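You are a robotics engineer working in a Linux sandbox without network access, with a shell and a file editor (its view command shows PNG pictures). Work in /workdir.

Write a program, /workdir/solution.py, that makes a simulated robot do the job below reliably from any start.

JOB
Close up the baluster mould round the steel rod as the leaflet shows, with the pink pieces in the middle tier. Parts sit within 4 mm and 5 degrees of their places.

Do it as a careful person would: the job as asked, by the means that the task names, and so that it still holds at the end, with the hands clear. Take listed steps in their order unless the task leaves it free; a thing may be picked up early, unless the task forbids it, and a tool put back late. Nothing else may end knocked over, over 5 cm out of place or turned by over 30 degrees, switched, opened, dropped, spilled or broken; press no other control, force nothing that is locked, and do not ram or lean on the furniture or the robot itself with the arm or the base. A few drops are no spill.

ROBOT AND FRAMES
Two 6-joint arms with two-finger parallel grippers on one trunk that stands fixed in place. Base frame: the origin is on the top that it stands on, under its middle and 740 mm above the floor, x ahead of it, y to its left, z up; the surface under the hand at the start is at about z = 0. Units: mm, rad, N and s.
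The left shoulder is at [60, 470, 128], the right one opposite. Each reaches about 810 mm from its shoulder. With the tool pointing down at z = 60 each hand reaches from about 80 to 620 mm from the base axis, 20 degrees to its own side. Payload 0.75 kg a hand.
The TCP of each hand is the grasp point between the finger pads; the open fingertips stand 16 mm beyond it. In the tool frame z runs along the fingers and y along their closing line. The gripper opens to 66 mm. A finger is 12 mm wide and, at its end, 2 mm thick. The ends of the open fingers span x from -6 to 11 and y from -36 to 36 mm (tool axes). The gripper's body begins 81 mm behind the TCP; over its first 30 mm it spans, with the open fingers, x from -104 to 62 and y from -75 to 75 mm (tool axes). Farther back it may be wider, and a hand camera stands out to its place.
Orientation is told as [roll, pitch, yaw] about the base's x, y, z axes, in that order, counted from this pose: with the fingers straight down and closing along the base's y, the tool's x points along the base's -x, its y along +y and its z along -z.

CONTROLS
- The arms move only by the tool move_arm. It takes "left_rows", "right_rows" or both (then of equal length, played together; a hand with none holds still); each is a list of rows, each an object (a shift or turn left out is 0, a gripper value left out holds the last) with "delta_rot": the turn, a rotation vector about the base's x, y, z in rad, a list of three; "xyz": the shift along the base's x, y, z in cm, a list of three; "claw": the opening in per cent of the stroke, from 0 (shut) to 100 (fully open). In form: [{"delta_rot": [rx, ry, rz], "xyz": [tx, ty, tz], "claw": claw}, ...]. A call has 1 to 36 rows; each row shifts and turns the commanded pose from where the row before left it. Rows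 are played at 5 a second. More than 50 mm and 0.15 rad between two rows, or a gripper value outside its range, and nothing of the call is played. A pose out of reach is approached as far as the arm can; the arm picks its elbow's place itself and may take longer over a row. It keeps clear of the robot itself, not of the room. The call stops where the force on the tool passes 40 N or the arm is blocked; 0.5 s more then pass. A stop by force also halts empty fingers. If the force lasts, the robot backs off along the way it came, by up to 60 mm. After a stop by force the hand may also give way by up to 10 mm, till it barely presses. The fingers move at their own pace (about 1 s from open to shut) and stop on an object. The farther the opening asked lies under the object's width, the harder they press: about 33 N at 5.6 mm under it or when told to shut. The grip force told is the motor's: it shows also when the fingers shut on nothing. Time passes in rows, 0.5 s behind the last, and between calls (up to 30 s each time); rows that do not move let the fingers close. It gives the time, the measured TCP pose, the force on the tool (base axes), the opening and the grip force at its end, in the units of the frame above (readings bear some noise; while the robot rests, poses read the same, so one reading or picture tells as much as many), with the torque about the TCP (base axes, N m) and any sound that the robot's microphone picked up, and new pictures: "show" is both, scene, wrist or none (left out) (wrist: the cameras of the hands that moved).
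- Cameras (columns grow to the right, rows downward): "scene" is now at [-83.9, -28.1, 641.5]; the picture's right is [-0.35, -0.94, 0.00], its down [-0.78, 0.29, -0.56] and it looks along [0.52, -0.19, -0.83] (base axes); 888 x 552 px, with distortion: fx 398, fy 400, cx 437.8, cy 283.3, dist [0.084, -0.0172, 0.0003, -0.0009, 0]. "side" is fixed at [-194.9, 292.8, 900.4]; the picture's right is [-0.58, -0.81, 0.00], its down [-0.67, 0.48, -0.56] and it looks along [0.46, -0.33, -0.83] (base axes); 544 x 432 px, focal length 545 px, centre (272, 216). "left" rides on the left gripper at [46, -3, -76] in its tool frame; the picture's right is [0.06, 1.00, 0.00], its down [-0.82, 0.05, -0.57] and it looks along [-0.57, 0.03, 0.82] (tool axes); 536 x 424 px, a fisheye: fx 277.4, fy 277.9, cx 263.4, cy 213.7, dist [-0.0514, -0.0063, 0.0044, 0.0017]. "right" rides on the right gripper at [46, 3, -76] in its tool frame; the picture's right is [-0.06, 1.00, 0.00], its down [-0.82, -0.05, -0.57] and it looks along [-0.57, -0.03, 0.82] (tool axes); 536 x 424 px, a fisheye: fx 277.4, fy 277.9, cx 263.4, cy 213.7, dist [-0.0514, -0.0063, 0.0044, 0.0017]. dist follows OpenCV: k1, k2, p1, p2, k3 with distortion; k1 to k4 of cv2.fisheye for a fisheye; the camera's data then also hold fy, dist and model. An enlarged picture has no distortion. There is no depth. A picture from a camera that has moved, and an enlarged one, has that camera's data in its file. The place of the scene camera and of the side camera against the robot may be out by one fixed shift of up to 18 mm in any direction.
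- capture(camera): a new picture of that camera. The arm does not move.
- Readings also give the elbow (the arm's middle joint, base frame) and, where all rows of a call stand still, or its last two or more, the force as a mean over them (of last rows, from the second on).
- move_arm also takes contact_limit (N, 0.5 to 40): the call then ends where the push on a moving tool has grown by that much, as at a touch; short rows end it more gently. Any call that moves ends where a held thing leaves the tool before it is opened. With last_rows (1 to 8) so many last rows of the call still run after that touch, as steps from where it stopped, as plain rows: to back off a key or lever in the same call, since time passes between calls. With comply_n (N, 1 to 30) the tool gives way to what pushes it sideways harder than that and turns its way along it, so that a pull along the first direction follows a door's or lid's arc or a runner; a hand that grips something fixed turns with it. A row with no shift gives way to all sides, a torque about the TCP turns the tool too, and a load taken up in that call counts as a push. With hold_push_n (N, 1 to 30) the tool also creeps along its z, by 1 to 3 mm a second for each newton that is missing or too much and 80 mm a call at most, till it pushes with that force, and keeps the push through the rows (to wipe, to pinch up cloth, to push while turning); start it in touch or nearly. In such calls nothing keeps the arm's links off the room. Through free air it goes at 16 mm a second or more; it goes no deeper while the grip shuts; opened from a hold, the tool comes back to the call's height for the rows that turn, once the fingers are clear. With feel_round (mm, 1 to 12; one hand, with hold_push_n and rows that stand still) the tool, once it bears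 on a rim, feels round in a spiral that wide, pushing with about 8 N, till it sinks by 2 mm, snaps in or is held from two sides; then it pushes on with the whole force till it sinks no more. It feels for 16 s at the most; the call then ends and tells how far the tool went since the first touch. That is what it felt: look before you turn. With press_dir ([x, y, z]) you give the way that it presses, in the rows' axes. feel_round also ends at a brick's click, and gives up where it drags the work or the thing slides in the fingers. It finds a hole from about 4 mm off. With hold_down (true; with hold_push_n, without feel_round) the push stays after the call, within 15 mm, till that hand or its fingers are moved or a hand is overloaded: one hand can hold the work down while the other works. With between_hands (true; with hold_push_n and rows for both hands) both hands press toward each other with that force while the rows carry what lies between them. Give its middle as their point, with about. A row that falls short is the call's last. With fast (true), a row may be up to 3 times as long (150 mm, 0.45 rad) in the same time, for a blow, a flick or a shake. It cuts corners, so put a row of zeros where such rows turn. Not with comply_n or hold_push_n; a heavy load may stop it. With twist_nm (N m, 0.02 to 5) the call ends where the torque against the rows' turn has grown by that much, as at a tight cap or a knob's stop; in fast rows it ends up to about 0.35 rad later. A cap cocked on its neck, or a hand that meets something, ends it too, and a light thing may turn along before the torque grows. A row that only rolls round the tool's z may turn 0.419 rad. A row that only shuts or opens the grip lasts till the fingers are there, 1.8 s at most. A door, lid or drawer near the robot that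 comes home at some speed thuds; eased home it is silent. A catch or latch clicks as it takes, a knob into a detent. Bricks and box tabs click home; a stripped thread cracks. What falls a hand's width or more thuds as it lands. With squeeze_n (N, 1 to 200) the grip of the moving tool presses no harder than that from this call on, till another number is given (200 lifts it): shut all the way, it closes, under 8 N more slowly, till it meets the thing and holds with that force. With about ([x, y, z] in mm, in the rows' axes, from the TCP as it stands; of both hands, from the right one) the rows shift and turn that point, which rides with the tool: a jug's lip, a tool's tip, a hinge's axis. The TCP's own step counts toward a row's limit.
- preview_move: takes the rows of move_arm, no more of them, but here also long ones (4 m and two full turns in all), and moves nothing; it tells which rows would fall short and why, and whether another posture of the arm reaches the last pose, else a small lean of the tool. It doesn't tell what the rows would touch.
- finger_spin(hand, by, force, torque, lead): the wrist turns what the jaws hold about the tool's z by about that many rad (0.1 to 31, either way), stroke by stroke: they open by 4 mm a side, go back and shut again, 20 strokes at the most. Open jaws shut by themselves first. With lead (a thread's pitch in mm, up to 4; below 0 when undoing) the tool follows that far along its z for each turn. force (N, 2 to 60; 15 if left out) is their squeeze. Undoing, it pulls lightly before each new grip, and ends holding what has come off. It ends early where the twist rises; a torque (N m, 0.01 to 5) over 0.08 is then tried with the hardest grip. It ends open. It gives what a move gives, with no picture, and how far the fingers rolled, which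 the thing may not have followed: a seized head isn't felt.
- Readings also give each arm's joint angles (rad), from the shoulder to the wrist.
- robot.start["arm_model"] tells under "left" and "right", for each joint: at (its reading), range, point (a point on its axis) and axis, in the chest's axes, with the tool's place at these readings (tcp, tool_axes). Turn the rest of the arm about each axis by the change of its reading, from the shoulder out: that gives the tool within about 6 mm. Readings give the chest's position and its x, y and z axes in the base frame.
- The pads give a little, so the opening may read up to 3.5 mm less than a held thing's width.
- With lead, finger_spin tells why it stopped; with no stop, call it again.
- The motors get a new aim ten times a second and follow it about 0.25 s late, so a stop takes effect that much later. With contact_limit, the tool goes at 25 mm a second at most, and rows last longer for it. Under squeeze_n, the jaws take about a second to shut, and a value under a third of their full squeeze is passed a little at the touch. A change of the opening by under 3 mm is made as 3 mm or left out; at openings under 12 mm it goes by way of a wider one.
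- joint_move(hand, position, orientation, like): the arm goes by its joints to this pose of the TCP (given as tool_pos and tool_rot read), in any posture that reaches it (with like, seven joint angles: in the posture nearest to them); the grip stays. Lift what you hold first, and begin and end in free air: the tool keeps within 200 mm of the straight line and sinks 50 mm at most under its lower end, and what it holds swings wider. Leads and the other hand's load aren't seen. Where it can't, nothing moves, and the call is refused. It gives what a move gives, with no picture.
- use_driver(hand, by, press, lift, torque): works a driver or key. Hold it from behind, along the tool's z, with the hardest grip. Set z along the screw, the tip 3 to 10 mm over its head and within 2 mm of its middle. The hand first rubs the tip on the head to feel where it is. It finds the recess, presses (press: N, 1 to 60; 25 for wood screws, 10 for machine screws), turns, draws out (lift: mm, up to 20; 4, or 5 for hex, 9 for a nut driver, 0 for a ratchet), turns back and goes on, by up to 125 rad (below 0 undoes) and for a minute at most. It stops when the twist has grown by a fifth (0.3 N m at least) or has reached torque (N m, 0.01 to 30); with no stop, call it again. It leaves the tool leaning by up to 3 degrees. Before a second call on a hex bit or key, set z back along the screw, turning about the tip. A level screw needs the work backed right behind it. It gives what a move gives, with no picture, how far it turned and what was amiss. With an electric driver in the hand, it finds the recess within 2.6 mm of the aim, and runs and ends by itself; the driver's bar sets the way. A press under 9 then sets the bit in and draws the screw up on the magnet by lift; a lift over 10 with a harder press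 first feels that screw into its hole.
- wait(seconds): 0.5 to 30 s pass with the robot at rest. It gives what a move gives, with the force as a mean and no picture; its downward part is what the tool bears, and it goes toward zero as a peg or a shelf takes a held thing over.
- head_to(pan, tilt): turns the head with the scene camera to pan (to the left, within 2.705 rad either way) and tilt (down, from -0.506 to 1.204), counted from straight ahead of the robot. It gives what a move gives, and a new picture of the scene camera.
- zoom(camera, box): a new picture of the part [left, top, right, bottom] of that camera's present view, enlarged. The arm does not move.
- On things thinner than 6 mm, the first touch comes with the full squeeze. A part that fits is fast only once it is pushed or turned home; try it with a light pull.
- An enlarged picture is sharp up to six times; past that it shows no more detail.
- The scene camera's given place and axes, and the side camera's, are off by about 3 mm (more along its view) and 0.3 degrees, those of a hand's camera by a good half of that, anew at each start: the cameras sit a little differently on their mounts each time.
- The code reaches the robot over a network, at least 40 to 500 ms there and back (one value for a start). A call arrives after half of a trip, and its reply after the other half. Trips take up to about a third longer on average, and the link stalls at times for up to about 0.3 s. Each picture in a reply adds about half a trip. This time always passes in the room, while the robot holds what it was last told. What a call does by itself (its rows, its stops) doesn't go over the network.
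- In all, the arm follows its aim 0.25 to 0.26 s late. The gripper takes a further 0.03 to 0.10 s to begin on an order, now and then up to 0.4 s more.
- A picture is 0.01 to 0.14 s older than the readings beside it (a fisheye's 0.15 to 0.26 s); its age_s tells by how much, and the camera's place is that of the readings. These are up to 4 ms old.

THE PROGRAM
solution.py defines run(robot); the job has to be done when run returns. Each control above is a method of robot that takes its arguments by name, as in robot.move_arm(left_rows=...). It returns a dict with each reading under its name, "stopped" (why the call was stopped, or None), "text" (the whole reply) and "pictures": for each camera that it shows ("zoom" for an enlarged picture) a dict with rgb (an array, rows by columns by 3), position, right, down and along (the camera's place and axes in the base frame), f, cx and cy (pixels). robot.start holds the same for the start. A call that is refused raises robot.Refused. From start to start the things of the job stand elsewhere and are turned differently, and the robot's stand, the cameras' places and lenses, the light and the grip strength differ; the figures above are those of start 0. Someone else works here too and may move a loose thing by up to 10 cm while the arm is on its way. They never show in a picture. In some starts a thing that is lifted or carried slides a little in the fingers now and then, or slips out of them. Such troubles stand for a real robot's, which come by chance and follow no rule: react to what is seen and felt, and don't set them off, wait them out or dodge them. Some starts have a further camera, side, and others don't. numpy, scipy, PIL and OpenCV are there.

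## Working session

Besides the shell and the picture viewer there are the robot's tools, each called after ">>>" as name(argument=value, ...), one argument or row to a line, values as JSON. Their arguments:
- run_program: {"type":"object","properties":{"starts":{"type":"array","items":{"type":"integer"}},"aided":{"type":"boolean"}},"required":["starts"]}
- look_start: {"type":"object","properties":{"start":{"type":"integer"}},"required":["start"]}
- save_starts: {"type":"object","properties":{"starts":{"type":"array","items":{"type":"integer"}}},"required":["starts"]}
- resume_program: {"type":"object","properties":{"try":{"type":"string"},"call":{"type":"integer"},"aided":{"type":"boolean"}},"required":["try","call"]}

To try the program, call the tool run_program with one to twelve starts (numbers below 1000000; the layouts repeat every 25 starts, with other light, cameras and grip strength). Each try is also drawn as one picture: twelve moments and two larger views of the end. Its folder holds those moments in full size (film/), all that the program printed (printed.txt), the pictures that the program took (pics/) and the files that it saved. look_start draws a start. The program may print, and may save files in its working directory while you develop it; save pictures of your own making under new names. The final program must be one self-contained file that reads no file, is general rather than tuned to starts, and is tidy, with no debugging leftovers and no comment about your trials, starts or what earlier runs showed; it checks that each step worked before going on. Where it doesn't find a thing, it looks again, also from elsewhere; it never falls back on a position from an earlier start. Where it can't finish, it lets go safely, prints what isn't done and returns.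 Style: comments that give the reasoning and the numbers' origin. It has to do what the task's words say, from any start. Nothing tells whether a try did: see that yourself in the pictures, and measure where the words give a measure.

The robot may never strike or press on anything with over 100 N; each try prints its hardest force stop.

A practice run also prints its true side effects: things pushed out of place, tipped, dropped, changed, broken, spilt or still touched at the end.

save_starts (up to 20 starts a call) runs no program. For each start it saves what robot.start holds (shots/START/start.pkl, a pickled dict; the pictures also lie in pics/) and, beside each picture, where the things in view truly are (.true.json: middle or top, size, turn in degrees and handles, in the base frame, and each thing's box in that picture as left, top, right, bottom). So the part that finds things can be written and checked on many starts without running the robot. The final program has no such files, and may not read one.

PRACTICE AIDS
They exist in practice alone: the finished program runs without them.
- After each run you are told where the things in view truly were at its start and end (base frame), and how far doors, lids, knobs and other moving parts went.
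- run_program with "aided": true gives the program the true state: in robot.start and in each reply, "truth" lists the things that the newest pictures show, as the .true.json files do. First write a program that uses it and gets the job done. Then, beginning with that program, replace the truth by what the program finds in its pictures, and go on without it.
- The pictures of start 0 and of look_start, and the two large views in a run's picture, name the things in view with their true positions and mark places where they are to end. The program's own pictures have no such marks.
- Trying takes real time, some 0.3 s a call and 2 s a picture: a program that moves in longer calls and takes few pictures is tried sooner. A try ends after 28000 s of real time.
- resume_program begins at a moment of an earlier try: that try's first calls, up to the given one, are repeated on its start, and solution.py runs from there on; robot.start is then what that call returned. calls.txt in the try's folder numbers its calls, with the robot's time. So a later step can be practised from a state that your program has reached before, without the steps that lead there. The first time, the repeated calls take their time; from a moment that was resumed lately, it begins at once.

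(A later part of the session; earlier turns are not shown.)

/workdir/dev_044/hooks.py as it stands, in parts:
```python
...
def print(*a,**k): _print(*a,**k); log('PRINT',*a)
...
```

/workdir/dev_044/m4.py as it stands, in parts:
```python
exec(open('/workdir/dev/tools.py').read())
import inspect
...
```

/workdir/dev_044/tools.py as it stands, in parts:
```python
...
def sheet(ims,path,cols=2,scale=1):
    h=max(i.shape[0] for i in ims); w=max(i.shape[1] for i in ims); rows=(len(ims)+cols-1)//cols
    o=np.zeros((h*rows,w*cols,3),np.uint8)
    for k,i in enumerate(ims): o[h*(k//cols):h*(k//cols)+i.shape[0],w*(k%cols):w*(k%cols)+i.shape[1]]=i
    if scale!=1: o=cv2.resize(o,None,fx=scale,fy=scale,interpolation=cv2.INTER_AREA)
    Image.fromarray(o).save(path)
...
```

View /workdir/runs/044_start213/film.png

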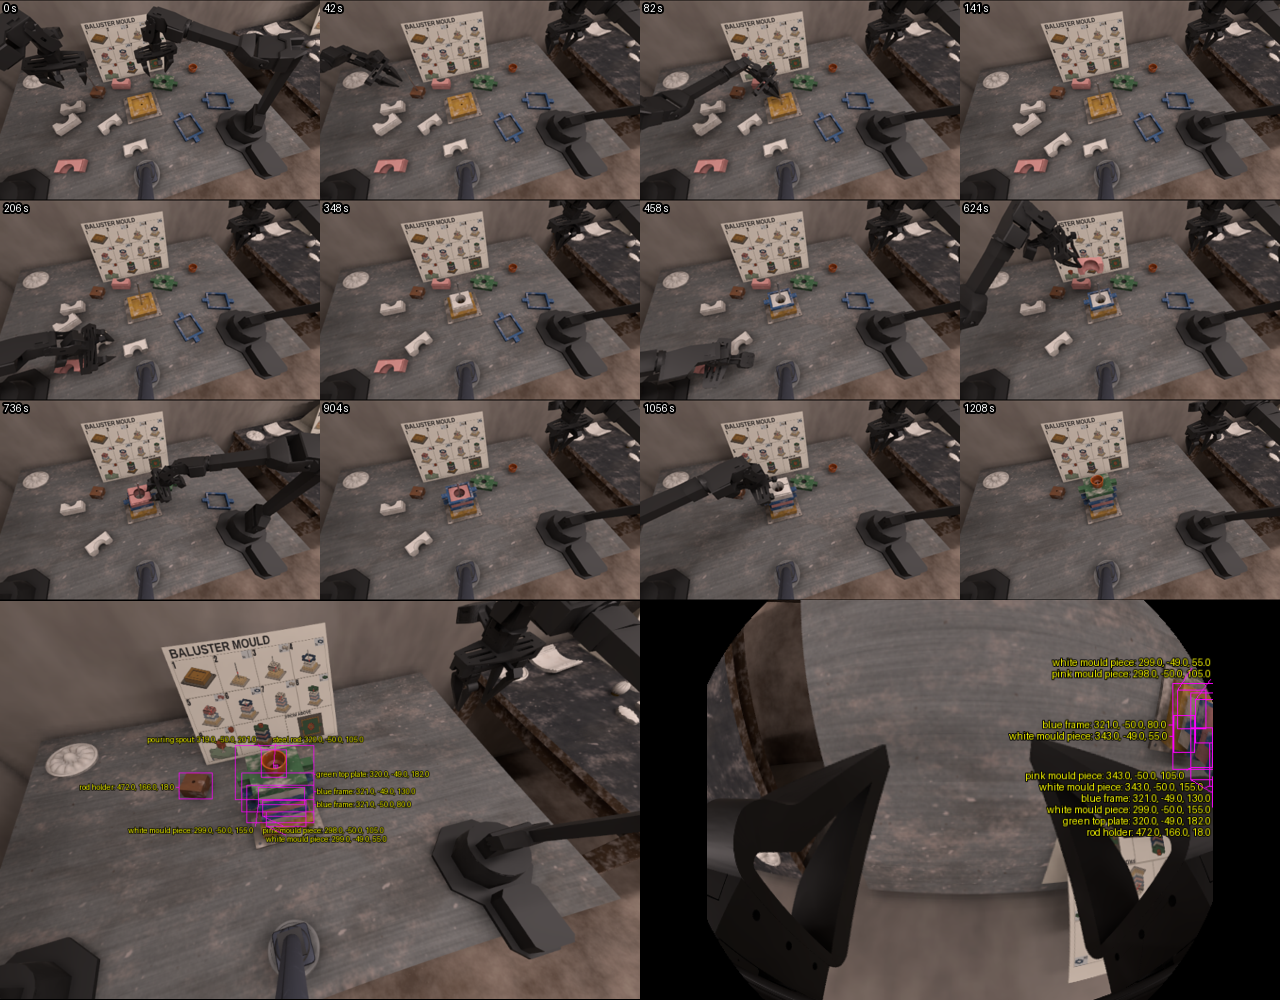

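View /workdir/runs/044_start220/film.png

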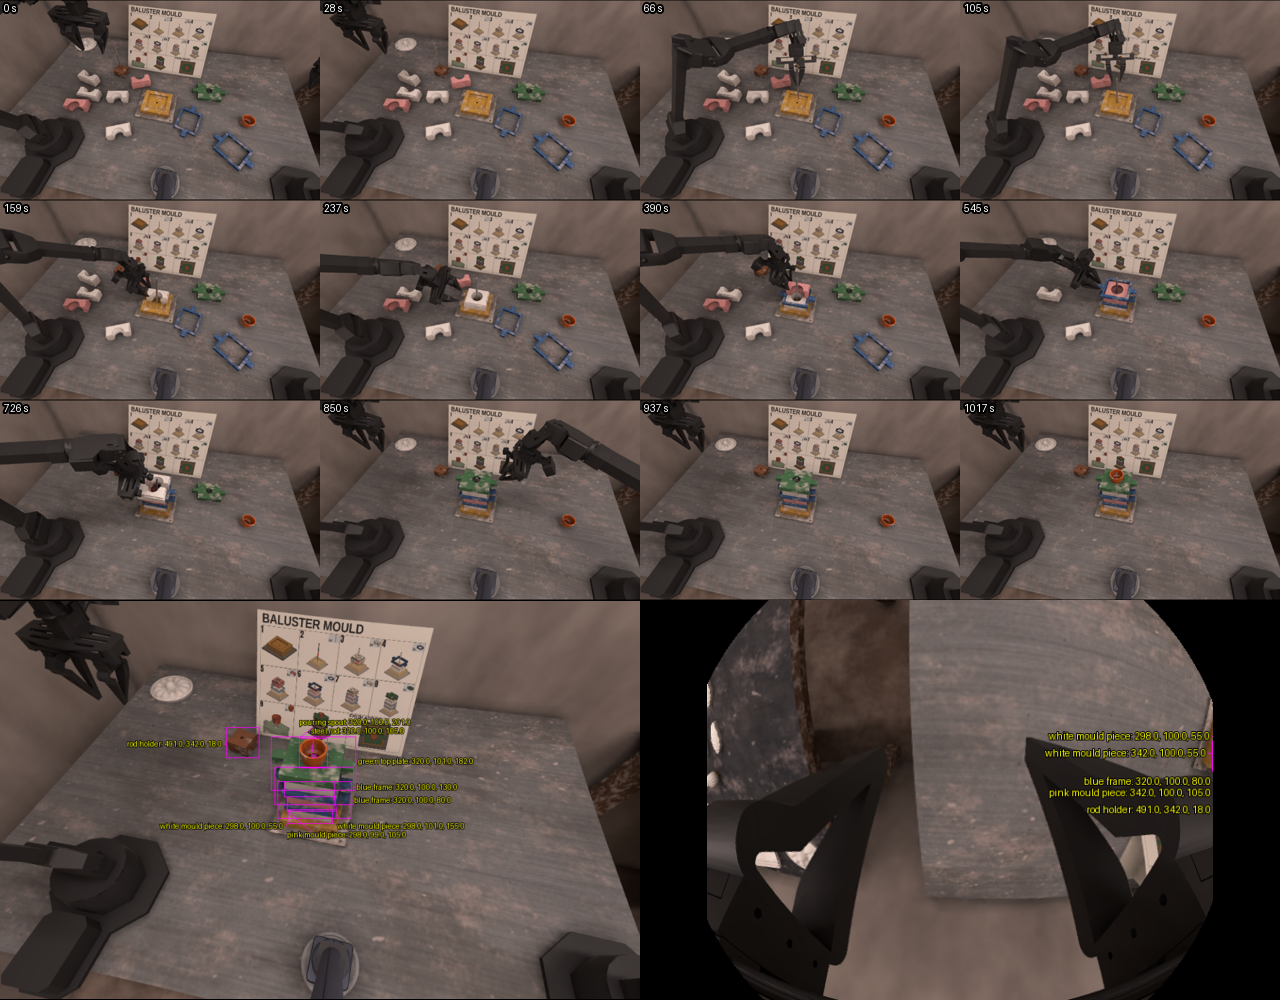

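>>> run_program(
  starts=[224,225,226,227,228,229,230,231,232,233,234,235],
)

```text
start 224: the program ran to its end; ended at 947 s after 490 calls; force stops 0; side effects: none; picture: runs/045_start224/film.png
truly, at the start (base frame, mm): steel rod middle [506.0, 184.0, 101.0], turned -82.0 degrees; white mould piece middle [133.0, -9.0, 25.0], turned -105.0 degrees; white mould piece middle [408.0, 248.0, 25.0], turned 79.0 degrees; blue frame middle [109.0, -198.0, 8.0], turned 112.0 degrees; pink mould piece middle [160.0, 144.0, 25.0], turned -72.0 degrees; pink mould piece middle [410.0, 103.0, 25.0], turned 105.0 degrees; blue frame middle [310.0, -544.0, 8.0], turned -116.0 degrees; white mould piece middle [302.0, 66.0, 25.0], turned -103.0 degrees; white mould piece middle [294.0, 213.0, 25.0], turned 91.0 degrees; green top plate middle [520.0, -457.0, 10.0], turned 89.0 degrees; pouring spout middle [412.0, -277.0, 19.0], turned -92.0 degrees; rod holder middle [506.0, 184.0, 18.0], turned -82.0 degrees; leaflet middle [589.0, -92.0, 133.0], turned -98.0 degrees
truly, at the end (base frame, mm): steel rod middle [320.0, -100.0, 105.0], turned -107.0 degrees; white mould piece middle [342.0, -101.0, 155.0], turned -90.0 degrees; white mould piece middle [299.0, -101.0, 55.0], turned 90.0 degrees; blue frame middle [320.0, -102.0, 130.0], turned 90.0 degrees; pink mould piece middle [343.0, -101.0, 105.0], turned -89.0 degrees; pink mould piece middle [298.0, -102.0, 105.0], turned 90.0 degrees; blue frame middle [320.0, -101.0, 80.0], turned -90.0 degrees; white mould piece middle [343.0, -100.0, 55.0], turned -90.0 degrees; white mould piece middle [298.0, -101.0, 155.0], turned 90.0 degrees; green top plate middle [320.0, -101.0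, 182.0], turned 91.0 degrees; pouring spout middle [320.0, -100.0, 201.0], turned -32.0 degrees; rod holder middle [504.0, 185.0, 18.0], turned -82.0 degrees
setback: the white half isn't where it should be
the mould is closed

start 225: the program ran to its end; ended at 972 s after 514 calls; force stops 0; side effects: none; picture: runs/045_start225/film.png
truly, at the start (base frame, mm): steel rod middle [453.0, 177.0, 101.0], turned -101.0 degrees; white mould piece middle [126.0, -16.0, 25.0], turned -124.0 degrees; white mould piece middle [362.0, 252.0, 25.0], turned 79.0 degrees; blue frame middle [97.0, -261.0, 8.0], turned -132.0 degrees; pink mould piece middle [173.0, 273.0, 25.0], turned -91.0 degrees; pink mould piece middle [339.0, 100.0, 25.0], turned 127.0 degrees; blue frame middle [213.0, -545.0, 8.0], turned -95.0 degrees; white mould piece middle [227.0, 89.0, 25.0], turned -92.0 degrees; white mould piece middle [268.0, 248.0, 25.0], turned 95.0 degrees; green top plate middle [391.0, -278.0, 10.0], turned 15.0 degrees; pouring spout middle [346.0, -411.0, 19.0], turned 145.0 degrees; rod holder middle [453.0, 177.0, 18.0], turned -101.0 degrees; leaflet middle [615.0, -54.0, 133.0], turned -88.0 degrees
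truly, at the end (base frame, mm): steel rod middle [270.0, -100.0, 105.0], turned -120.0 degrees; white mould piece middle [293.0, -100.0, 55.0], turned -90.0 degrees; white mould piece middle [249.0, -100.0, 55.0], turned 90.0 degrees; blue frame middle [271.0, -101.0, 130.0], turned 91.0 degrees; pink mould piece middle [293.0, -101.0, 105.0], turned -90.0 degrees; pink mould piece middle [249.0, -102.0, 105.0], turned 90.0 degrees; blue frame middle [271.0, -101.0, 80.0], turned -90.0 degrees; white mould piece middle [293.0, -101.0, 155.0], turned -90.0 degrees; white mould piece middle [249.0, -101.0, 155.0], turned 90.0 degrees; green top plate middle [270.0, -101.0, 182.0], turned 91.0 degrees; pouring spout middle [270.0, -102.0, 201.0], turned 146.0 degrees; rod holder middle [450.0, 178.0, 18.0], turned -101.0 degrees; drying plaster roundel middle [630.0, 450.0, 13.0], turned -90.0 degrees
the mould is closed

start 226: the program ran to its end; ended at 962 s after 509 calls; force stops 0; side effects: none; picture: runs/045_start226/film.png
truly, at the start (base frame, mm): steel rod middle [531.0, 145.0, 101.0], turned -71.0 degrees; white mould piece middle [168.0, 84.0, 25.0], turned -98.0 degrees; white mould piece middle [422.0, 208.0, 25.0], turned 91.0 degrees; blue frame middle [96.0, -181.0, 8.0], turned 99.0 degrees; pink mould piece middle [255.0, 258.0, 25.0], turned -73.0 degrees; pink mould piece middle [372.0, 75.0, 25.0], turned 127.0 degrees; blue frame middle [320.0, -508.0, 8.0], turned 53.0 degrees; white mould piece middle [245.0, 80.0, 25.0], turned -87.0 degrees; white mould piece middle [341.0, 251.0, 25.0], turned 94.0 degrees; green top plate middle [469.0, -285.0, 10.0], turned -94.0 degrees; pouring spout middle [554.0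, -529.0, 19.0], turned -34.0 degrees; leaflet middle [647.0, -154.0, 133.0], turned -88.0 degrees; rod holder middle [531.0, 145.0, 18.0], turned -71.0 degrees
truly, at the end (base frame, mm): steel rod middle [320.0, -100.0, 105.0], turned -105.0 degrees; white mould piece middle [341.0, -99.0, 155.0], turned -89.0 degrees; white mould piece middle [298.0, -101.0, 55.0], turned 91.0 degrees; blue frame middle [320.0, -100.0, 130.0], turned 91.0 degrees; pink mould piece middle [342.0, -100.0, 105.0], turned -89.0 degrees; pink mould piece middle [298.0, -100.0, 105.0], turned 90.0 degrees; blue frame middle [321.0, -101.0, 80.0], turned 91.0 degrees; white mould piece middle [342.0, -100.0, 55.0], turned -89.0 degrees; white mould piece middle [297.0, -100.0, 155.0], turned 91.0 degrees; green top plate middle [318.0, -100.0, 182.0], turned -89.0 degrees; pouring spout middle [318.0, -100.0, 201.0], turned 21.0 degrees
the mould is closed

start 227: the program ran to its end; ended at 1005 s after 586 calls; force stops 0; side effects: none; picture: runs/045_start227/film.png
truly, at the start (base frame, mm): steel rod middle [497.0, 216.0, 101.0], turned -53.0 degrees; white mould piece middle [135.0, 11.0, 25.0], turned -101.0 degrees; white mould piece middle [393.0, 199.0, 25.0], turned 95.0 degrees; blue frame middle [123.0, -159.0, 8.0], turned -65.0 degrees; pink mould piece middle [175.0, 170.0, 25.0], turned -121.0 degrees; pink mould piece middle [511.0, -27.0, 25.0], turned 83.0 degrees; blue frame middle [313.0, -425.0, 8.0], turned -143.0 degrees; white mould piece middle [272.0, 84.0, 25.0], turned -82.0 degrees; white mould piece middle [303.0, 260.0, 25.0], turned 95.0 degrees; green top plate middle [477.0, -232.0, 10.0], turned -97.0 degrees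; pouring spout middle [602.0, -394.0, 19.0], turned -37.0 degrees; rod holder middle [497.0, 216.0, 18.0], turned -53.0 degrees; leaflet middle [660.0, -123.0, 133.0], turned -88.0 degrees
truly, at the end (base frame, mm): steel rod middle [320.0, -100.0, 105.0], turned -60.0 degrees; white mould piece middle [342.0, -102.0, 155.0], turned -89.0 degrees; white mould piece middle [299.0, -101.0, 55.0], turned 90.0 degrees; blue frame middle [321.0, -100.0, 80.0], turned -90.0 degrees; pink mould piece middle [342.0, -100.0, 105.0], turned -89.0 degrees; pink mould piece middle [298.0, -101.0, 105.0], turned 91.0 degrees; blue frame middle [320.0, -101.0, 130.0], turned 91.0 degrees; white mould piece middle [343.0, -100.0, 55.0], turned -90.0 degrees; white mould piece middle [298.0, -102.0, 155.0], turned 91.0 degrees; green top plate middle [320.0, -102.0, 182.0], turned -89.0 degrees; pouring spout middle [320.0, -101.0, 201.0], turned 23.0 degrees; rod holder middle [497.0, 215.0, 18.0], turned -53.0 degrees
setback: it left the fingers
setback: it left the fingers
setback: the pink half isn't where it should be
the mould is closed

start 228: the program ran to its end; ended at 1054 s after 513 calls; force stops 0; side effects: none; picture: runs/045_start228/film.png
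truly, at the start (base frame, mm): steel rod middle [508.0, 132.0, 101.0], turned -99.0 degrees; white mould piece middle [107.0, -35.0, 25.0], turned -117.0 degrees; white mould piece middle [404.0, 202.0, 25.0], turned 60.0 degrees; blue frame middle [128.0, -229.0, 8.0], turned -121.0 degrees; pink mould piece middle [113.0, 227.0, 25.0], turned -108.0 degrees; pink mould piece middle [352.0, 63.0, 25.0], turned 78.0 degrees; blue frame middle [371.0, -465.0, 8.0], turned -66.0 degrees; white mould piece middle [190.0, 89.0, 25.0], turned -105.0 degrees; white mould piece middle [309.0, 245.0, 25.0], turned 83.0 degrees; green top plate middle [459.0, -196.0, 10.0], turned -103.0 degrees; pouring spout middle [612.0, -468.0, 19.0], turned -38.0 degrees; rod holder middle [508.0, 132.0, 18.0], turned -99.0 degrees; leaflet middle [664.0, -128.0, 133.0], turned -87.0 degrees
truly, at the end (base frame, mm): steel rod middle [320.0, -100.0, 105.0], turned -120.0 degrees; white mould piece middle [341.0, -100.0, 55.0], turned -90.0 degrees; white mould piece middle [297.0, -100.0, 55.0], turned 90.0 degrees; blue frame middle [320.0, -101.0, 130.0], turned -89.0 degrees; pink mould piece middle [298.0, -101.0, 105.0], turned 91.0 degrees; pink mould piece middle [342.0, -100.0, 105.0], turned -89.0 degrees; blue frame middle [319.0, -100.0, 80.0], turned -89.0 degrees; white mould piece middle [342.0, -101.0, 155.0], turned -89.0 degrees; white mould piece middle [299.0, -102.0, 155.0], turned 91.0 degrees; green top plate middle [320.0, -102.0, 182.0], turned -88.0 degrees; pouring spout middle [321.0, -101.0, 201.0], turned 49.0 degrees
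the mould is closed

start 229: the program ran to its end; ended at 1130 s after 554 calls; force stops 0; side effects: none; picture: runs/045_start229/film.png
truly, at the start (base frame, mm): steel rod middle [482.0, 307.0, 101.0], turned -88.0 degrees; white mould piece middle [157.0, 144.0, 25.0], turned -93.0 degrees; white mould piece middle [413.0, 364.0, 25.0], turned 89.0 degrees; blue frame middle [275.0, -183.0, 8.0], turned -15.0 degrees; pink mould piece middle [234.0, 323.0, 25.0], turned -101.0 degrees; pink mould piece middle [467.0, 159.0, 25.0], turned 101.0 degrees; blue frame middle [249.0, -396.0, 8.0], turned -161.0 degrees; white mould piece middle [289.0, 187.0, 25.0], turned -78.0 degrees; white mould piece middle [322.0, 360.0, 25.0], turned 79.0 degrees; green top plate middle [466.0, -203.0, 10.0], turned -93.0 degrees; pouring spout middle [473.0, -2.0, 19.0], turned -168.0 degrees; rod holder middle [482.0, 307.0, 18.0], turned -88.0 degrees
truly, at the end (base frame, mm): steel rod middle [320.0, 0.0, 105.0], turned -105.0 degrees; white mould piece middle [343.0, -1.0, 155.0], turned -90.0 degrees; white mould piece middle [299.0, -1.0, 55.0], turned 90.0 degrees; blue frame middle [320.0, -1.0, 80.0], turned -89.0 degrees; pink mould piece middle [343.0, -1.0, 105.0], turned -89.0 degrees; pink mould piece middle [299.0, -1.0, 105.0], turned 91.0 degrees; blue frame middle [321.0, -1.0, 130.0], turned 91.0 degrees; white mould piece middle [343.0, 0.0, 55.0], turned -90.0 degrees; white mould piece middle [299.0, -1.0, 155.0], turned 90.0 degrees; green top plate middle [320.0, 0.0, 182.0], turned -90.0 degrees; pouring spout middle [472.0, -102.0, 19.0], turned -169.0 degrees; rod holder middle [482.0, 307.0, 18.0], turned -88.0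 degrees
setback: the spout isn't where it should be
setback: the spout isn't where it should be
setback: the spout isn't where it should be
setback: the spout isn't where it should be
setback: the spout isn't where it should be
setback: the spout isn't where it should be
setback: the spout isn't where it should be
setback: the spout isn't where it should be
not done: spout

start 230: the program ran to its end; ended at 1102 s after 501 calls; force stops 0; side effects: none; picture: runs/045_start230/film.png
truly, at the start (base frame, mm): steel rod middle [500.0, 258.0, 101.0], turned -68.0 degrees; white mould piece middle [166.0, 153.0, 25.0], turned -102.0 degrees; white mould piece middle [398.0, 342.0, 25.0], turned 78.0 degrees; blue frame middle [488.0, -39.0, 8.0], turned 89.0 degrees; pink mould piece middle [173.0, 302.0, 25.0], turned -101.0 degrees; pink mould piece middle [449.0, 146.0, 25.0], turned 89.0 degrees; blue frame middle [260.0, -379.0, 8.0], turned -90.0 degrees; white mould piece middle [322.0, 202.0, 25.0], turned -88.0 degrees; white mould piece middle [316.0, 377.0, 25.0], turned 100.0 degrees; green top plate middle [447.0, -276.0, 10.0], turned -31.0 degrees; pouring spout middle [429.0, -415.0, 19.0], turned -145.0 degrees; rod holder middle [500.0, 258.0, 18.0], turned -68.0 degrees; leaflet middle [662.0, 49.0, 133.0], turned -89.0 degrees
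truly, at the end (base frame, mm): steel rod middle [320.0, 0.0, 105.0], turned -105.0 degrees; white mould piece middle [343.0, -1.0, 155.0], turned -90.0 degrees; white mould piece middle [298.0, 0.0, 55.0], turned 90.0 degrees; blue frame middle [320.0, 0.0, 80.0], turned 90.0 degrees; pink mould piece middle [299.0, 0.0, 105.0], turned 90.0 degrees; pink mould piece middle [343.0, 0.0, 105.0], turned -90.0 degrees; blue frame middle [321.0, 0.0, 130.0], turned -90.0 degrees; white mould piece middle [342.0, 0.0, 55.0], turned -90.0 degrees; white mould piece middle [299.0, -1.0, 155.0], turned 90.0 degrees; green top plate middle [320.0, 0.0, 182.0], turned -90.0 degrees; pouring spout middle [319.0, -1.0, 201.0], turned -173.0 degrees; rod holder middle [500.0, 259.0, 18.0], turned -68.0 degrees
the mould is closed

start 231: the program ran to its end; ended at 1275 s after 571 calls; force stops 0; side effects: none; picture: runs/045_start231/film.png
truly, at the start (base frame, mm): steel rod middle [504.0, 141.0, 101.0], turned -100.0 degrees; white mould piece middle [186.0, -25.0, 25.0], turned -86.0 degrees; white mould piece middle [398.0, 254.0, 25.0], turned 113.0 degrees; blue frame middle [97.0, -212.0, 8.0], turned -66.0 degrees; pink mould piece middle [116.0, 159.0, 25.0], turned -107.0 degrees; pink mould piece middle [509.0, 15.0, 25.0], turned 99.0 degrees; blue frame middle [246.0, -441.0, 8.0], turned -175.0 degrees; white mould piece middle [259.0, 103.0, 25.0], turned -117.0 degrees; white mould piece middle [316.0, 254.0, 25.0], turned 87.0 degrees; green top plate middle [436.0, -271.0, 10.0], turned -175.0 degrees; pouring spout middle [362.0, -555.0, 19.0], turned 155.0 degrees; rod holder middle [504.0, 141.0, 18.0], turned -100.0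 degrees; leaflet middle [663.0, -11.0, 133.0], turned -90.0 degrees
truly, at the end (base frame, mm): steel rod middle [320.0, -100.0, 105.0], turned -120.0 degrees; white mould piece middle [342.0, -99.0, 55.0], turned -90.0 degrees; white mould piece middle [298.0, -101.0, 155.0], turned 90.0 degrees; blue frame middle [320.0, -100.0, 130.0], turned -90.0 degrees; pink mould piece middle [343.0, -100.0, 105.0], turned -90.0 degrees; pink mould piece middle [298.0, -101.0, 105.0], turned 90.0 degrees; blue frame middle [321.0, -100.0, 80.0], turned 90.0 degrees; white mould piece middle [342.0, -101.0, 155.0], turned -90.0 degrees; white mould piece middle [298.0, -99.0, 55.0], turned 90.0 degrees; green top plate middle [319.0, -101.0, 182.0], turned -90.0 degrees; pouring spout middle [319.0, -100.0, 201.0], turned 163.0 degrees
setback: it left the fingers
setback: it left the fingers
the mould is closed

start 232: the program ran to its end; ended at 897 s after 501 calls; force stops 0; side effects: none; picture: runs/045_start232/film.png
truly, at the start (base frame, mm): steel rod middle [515.0, 188.0, 101.0], turned -113.0 degrees; white mould piece middle [186.0, 6.0, 25.0], turned -97.0 degrees; white mould piece middle [419.0, 203.0, 25.0], turned 95.0 degrees; blue frame middle [93.0, -231.0, 8.0], turned -70.0 degrees; pink mould piece middle [113.0, 232.0, 25.0], turned -77.0 degrees; pink mould piece middle [391.0, 74.0, 25.0], turned 97.0 degrees; blue frame middle [257.0, -457.0, 8.0], turned 121.0 degrees; white mould piece middle [307.0, 94.0, 25.0], turned -66.0 degrees; white mould piece middle [310.0, 242.0, 25.0], turned 91.0 degrees; green top plate middle [550.0, -457.0, 10.0], turned 179.0 degrees; pouring spout middle [397.0, -595.0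, 19.0], turned 123.0 degrees; rod holder middle [515.0, 188.0, 18.0], turned -113.0 degrees; leaflet middle [623.0, -91.0, 133.0], turned -95.0 degrees
truly, at the end (base frame, mm): steel rod middle [320.0, -100.0, 105.0], turned -121.0 degrees; white mould piece middle [342.0, -99.0, 55.0], turned -90.0 degrees; white mould piece middle [299.0, -99.0, 55.0], turned 90.0 degrees; blue frame middle [320.0, -100.0, 130.0], turned -89.0 degrees; pink mould piece middle [342.0, -99.0, 105.0], turned -89.0 degrees; pink mould piece middle [298.0, -100.0, 105.0], turned 91.0 degrees; blue frame middle [320.0, -99.0, 80.0], turned 91.0 degrees; white mould piece middle [342.0, -100.0, 155.0], turned -90.0 degrees; white mould piece middle [298.0, -100.0, 155.0], turned 90.0 degrees; green top plate middle [320.0, -99.0, 182.0], turned -90.0 degrees; pouring spout middle [320.0, -99.0, 201.0], turned 126.0 degrees; rod holder middle [515.0, 188.0, 18.0], turned -113.0 degrees
the mould is closed

start 233: the program ran to its end; ended at 1083 s after 555 calls; force stops 0; side effects: none; picture: runs/045_start233/film.png
truly, at the start (base frame, mm): steel rod middle [471.0, 232.0, 101.0], turned -84.0 degrees; white mould piece middle [204.0, 191.0, 25.0], turned -113.0 degrees; white mould piece middle [408.0, 412.0, 25.0], turned 84.0 degrees; blue frame middle [134.0, -58.0, 8.0], turned -85.0 degrees; pink mould piece middle [230.0, 382.0, 25.0], turned -93.0 degrees; pink mould piece middle [442.0, 122.0, 25.0], turned 111.0 degrees; blue frame middle [196.0, -329.0, 8.0], turned 49.0 degrees; white mould piece middle [306.0, 241.0, 25.0], turned -82.0 degrees; white mould piece middle [315.0, 426.0, 25.0], turned 79.0 degrees; green top plate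 middle [492.0, -169.0, 10.0], turned -101.0 degrees; pouring spout middle [454.0, -388.0, 19.0], turned -28.0 degrees; rod holder middle [471.0, 232.0, 18.0], turned -84.0 degrees; leaflet middle [656.0, 157.0, 133.0], turned -91.0 degrees
truly, at the end (base frame, mm): steel rod middle [320.0, 50.0, 105.0], turned -104.0 degrees; white mould piece middle [343.0, 49.0, 155.0], turned -90.0 degrees; white mould piece middle [299.0, 49.0, 55.0], turned 90.0 degrees; blue frame middle [321.0, 49.0, 80.0], turned -90.0 degrees; pink mould piece middle [343.0, 49.0, 105.0], turned -90.0 degrees; pink mould piece middle [300.0, 49.0, 105.0], turned 90.0 degrees; blue frame middle [321.0, 49.0, 130.0], turned -90.0 degrees; white mould piece middle [342.0, 50.0, 55.0], turned -90.0 degrees; white mould piece middle [299.0, 49.0, 155.0], turned -90.0 degrees; green top plate middle [321.0, 50.0, 182.0], turned -90.0 degrees; pouring spout middle [320.0, 50.0, 201.0], turned -87.0 degrees; rod holder middle [467.0, 235.0, 18.0], turned -84.0 degrees
setback: it left the fingers
the mould is closed

start 234: the program ran to its end; ended at 1159 s after 528 calls; force stops 0; side effects: none; picture: runs/045_start234/film.png
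truly, at the start (base frame, mm): steel rod middle [548.0, 170.0, 101.0], turned -77.0 degrees; white mould piece middle [140.0, 17.0, 25.0], turned -122.0 degrees; white mould piece middle [427.0, 197.0, 25.0], turned 89.0 degrees; blue frame middle [129.0, -151.0, 8.0], turned 18.0 degrees; pink mould piece middle [109.0, 208.0, 25.0], turned -82.0 degrees; pink mould piece middle [454.0, -3.0, 25.0], turned 118.0 degrees; blue frame middle [264.0, -339.0, 8.0], turned -156.0 degrees; white mould piece middle [255.0, 111.0, 25.0], turned -89.0 degrees; white mould piece middle [302.0, 237.0, 25.0], turned 100.0 degrees; green top plate middle [458.0, -303.0, 10.0], turned -90.0 degrees; pouring spout middle [526.0, -564.0, 19.0], turned 113.0 degrees; rod holder middle [548.0, 170.0, 18.0], turned -77.0 degrees; leaflet middle [658.0, -173.0, 133.0], turned -92.0 degrees
truly, at the end (base frame, mm): steel rod middle [320.0, -100.0, 105.0], turned -106.0 degrees; white mould piece middle [343.0, -101.0, 155.0], turned -90.0 degrees; white mould piece middle [299.0, -101.0, 55.0], turned 90.0 degrees; blue frame middle [321.0, -102.0, 130.0], turned 91.0 degrees; pink mould piece middle [343.0, -101.0, 105.0], turned -90.0 degrees; pink mould piece middle [299.0, -101.0, 105.0], turned 90.0 degrees; blue frame middle [321.0, -101.0, 80.0], turned 90.0 degrees; white mould piece middle [343.0, -101.0, 55.0], turned -90.0 degrees; white mould piece middle [299.0, -101.0, 155.0], turned 90.0 degrees; green top plate middle [321.0, -102.0, 182.0], turned -90.0 degrees; pouring spout middle [321.0, -102.0, 201.0], turned 143.0 degrees
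the mould is closed

start 235: the program ran to its end; ended at 965 s after 558 calls; force stops 0; side effects: none; picture: runs/045_start235/film.png
truly, at the start (base frame, mm): steel rod middle [439.0, 188.0, 101.0], turned -91.0 degrees; white mould piece middle [133.0, 75.0, 25.0], turned -88.0 degrees; white mould piece middle [359.0, 273.0, 25.0], turned 98.0 degrees; blue frame middle [86.0, -218.0, 8.0], turned 79.0 degrees; pink mould piece middle [150.0, 246.0, 25.0], turned -106.0 degrees; pink mould piece middle [421.0, 67.0, 25.0], turned 71.0 degrees; blue frame middle [546.0, -417.0, 8.0], turned -66.0 degrees; white mould piece middle [239.0, 145.0, 25.0], turned -99.0 degrees; white mould piece middle [260.0, 313.0, 25.0], turned 87.0 degrees; green top plate middle [384.0, -251.0, 10.0], turned -85.0 degrees; pouring spout middle [347.0, -506.0, 19.0], turned -47.0 degrees; rod holder middle [439.0, 188.0, 18.0], turned -91.0 degrees; leaflet middle [600.0, -54.0, 133.0], turned -88.0 degrees
truly, at the end (base frame, mm): steel rod middle [270.0, -50.0, 105.0], turned -114.0 degrees; white mould piece middle [292.0, -50.0, 55.0], turned -89.0 degrees; white mould piece middle [248.0, -50.0, 55.0], turned 91.0 degrees; blue frame middle [271.0, -50.0, 130.0], turned 91.0 degrees; pink mould piece middle [293.0, -50.0, 105.0], turned -89.0 degrees; pink mould piece middle [249.0, -50.0, 105.0], turned 91.0 degrees; blue frame middle [270.0, -50.0, 80.0], turned -89.0 degrees; white mould piece middle [293.0, -49.0, 155.0], turned -90.0 degrees; white mould piece middle [249.0, -50.0, 155.0], turned 90.0 degrees; green top plate middle [271.0, -50.0, 182.0], turned -90.0 degrees; pouring spout middle [270.0, -51.0, 201.0], turned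 -47.0 degrees; rod holder middle [438.0, 188.0, 18.0], turned -91.0 degrees; drying plaster roundel middle [630.0, 500.0, 13.0], turned -90.0 degrees
setback: the white half isn't where it should be
the mould is closed
```

```bash
cd /workdir && cat > /tmp/m2.py <<'E'
exec(open('/workdir/dev/tools.py').read())
import os
def m(run,files,out,cols=3,h=330):
    ims=[]
    for f in files:
        im=np.array(Image.open(f).convert('RGB')); im=(255*(im/255.)**0.75).astype(np.uint8)
        im=cv2.resize(im,None,fx=h/im.shape[0],fy=h/im.shape[0],interpolation=cv2.INTER_AREA)
        cv2.putText(im,os.path.basename(f),(4,16),0,0.55,(255,255,0)); ims.append(im)
    sheet(ims,out,cols=cols)
key=lambda f:int(os.path.basename(f).split('_')[0])
P=lambda run:sorted(glob.glob(run+'/pics/*.png'),key=key)
if __name__=='__main__':
    p=P('runs/045_start229'); print([os.path.basename(f)[:-4] for f in p[-22:]])
    m(0,p[-6:],'v/a.png')
    p=P('runs/045_start233'); print([os.path.basename(f)[:-4] for f in p if 'scene' in f])
E
python3 /tmp/m2.py
```

```text
['569_zoom', '570_scene', '574_left', '575_zoom', '577_zoom', '578_zoom', '579_zoom', '580_scene', '584_left', '585_zoom', '587_zoom', '588_zoom', '589_zoom', '590_scene', '594_right', '595_zoom', '597_zoom', '598_zoom', '599_zoom', '600_scene', '604_right', '605_zoom']
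['000_scene', '005_scene', '007_scene', '445_scene', '479_scene', '608_scene']
```

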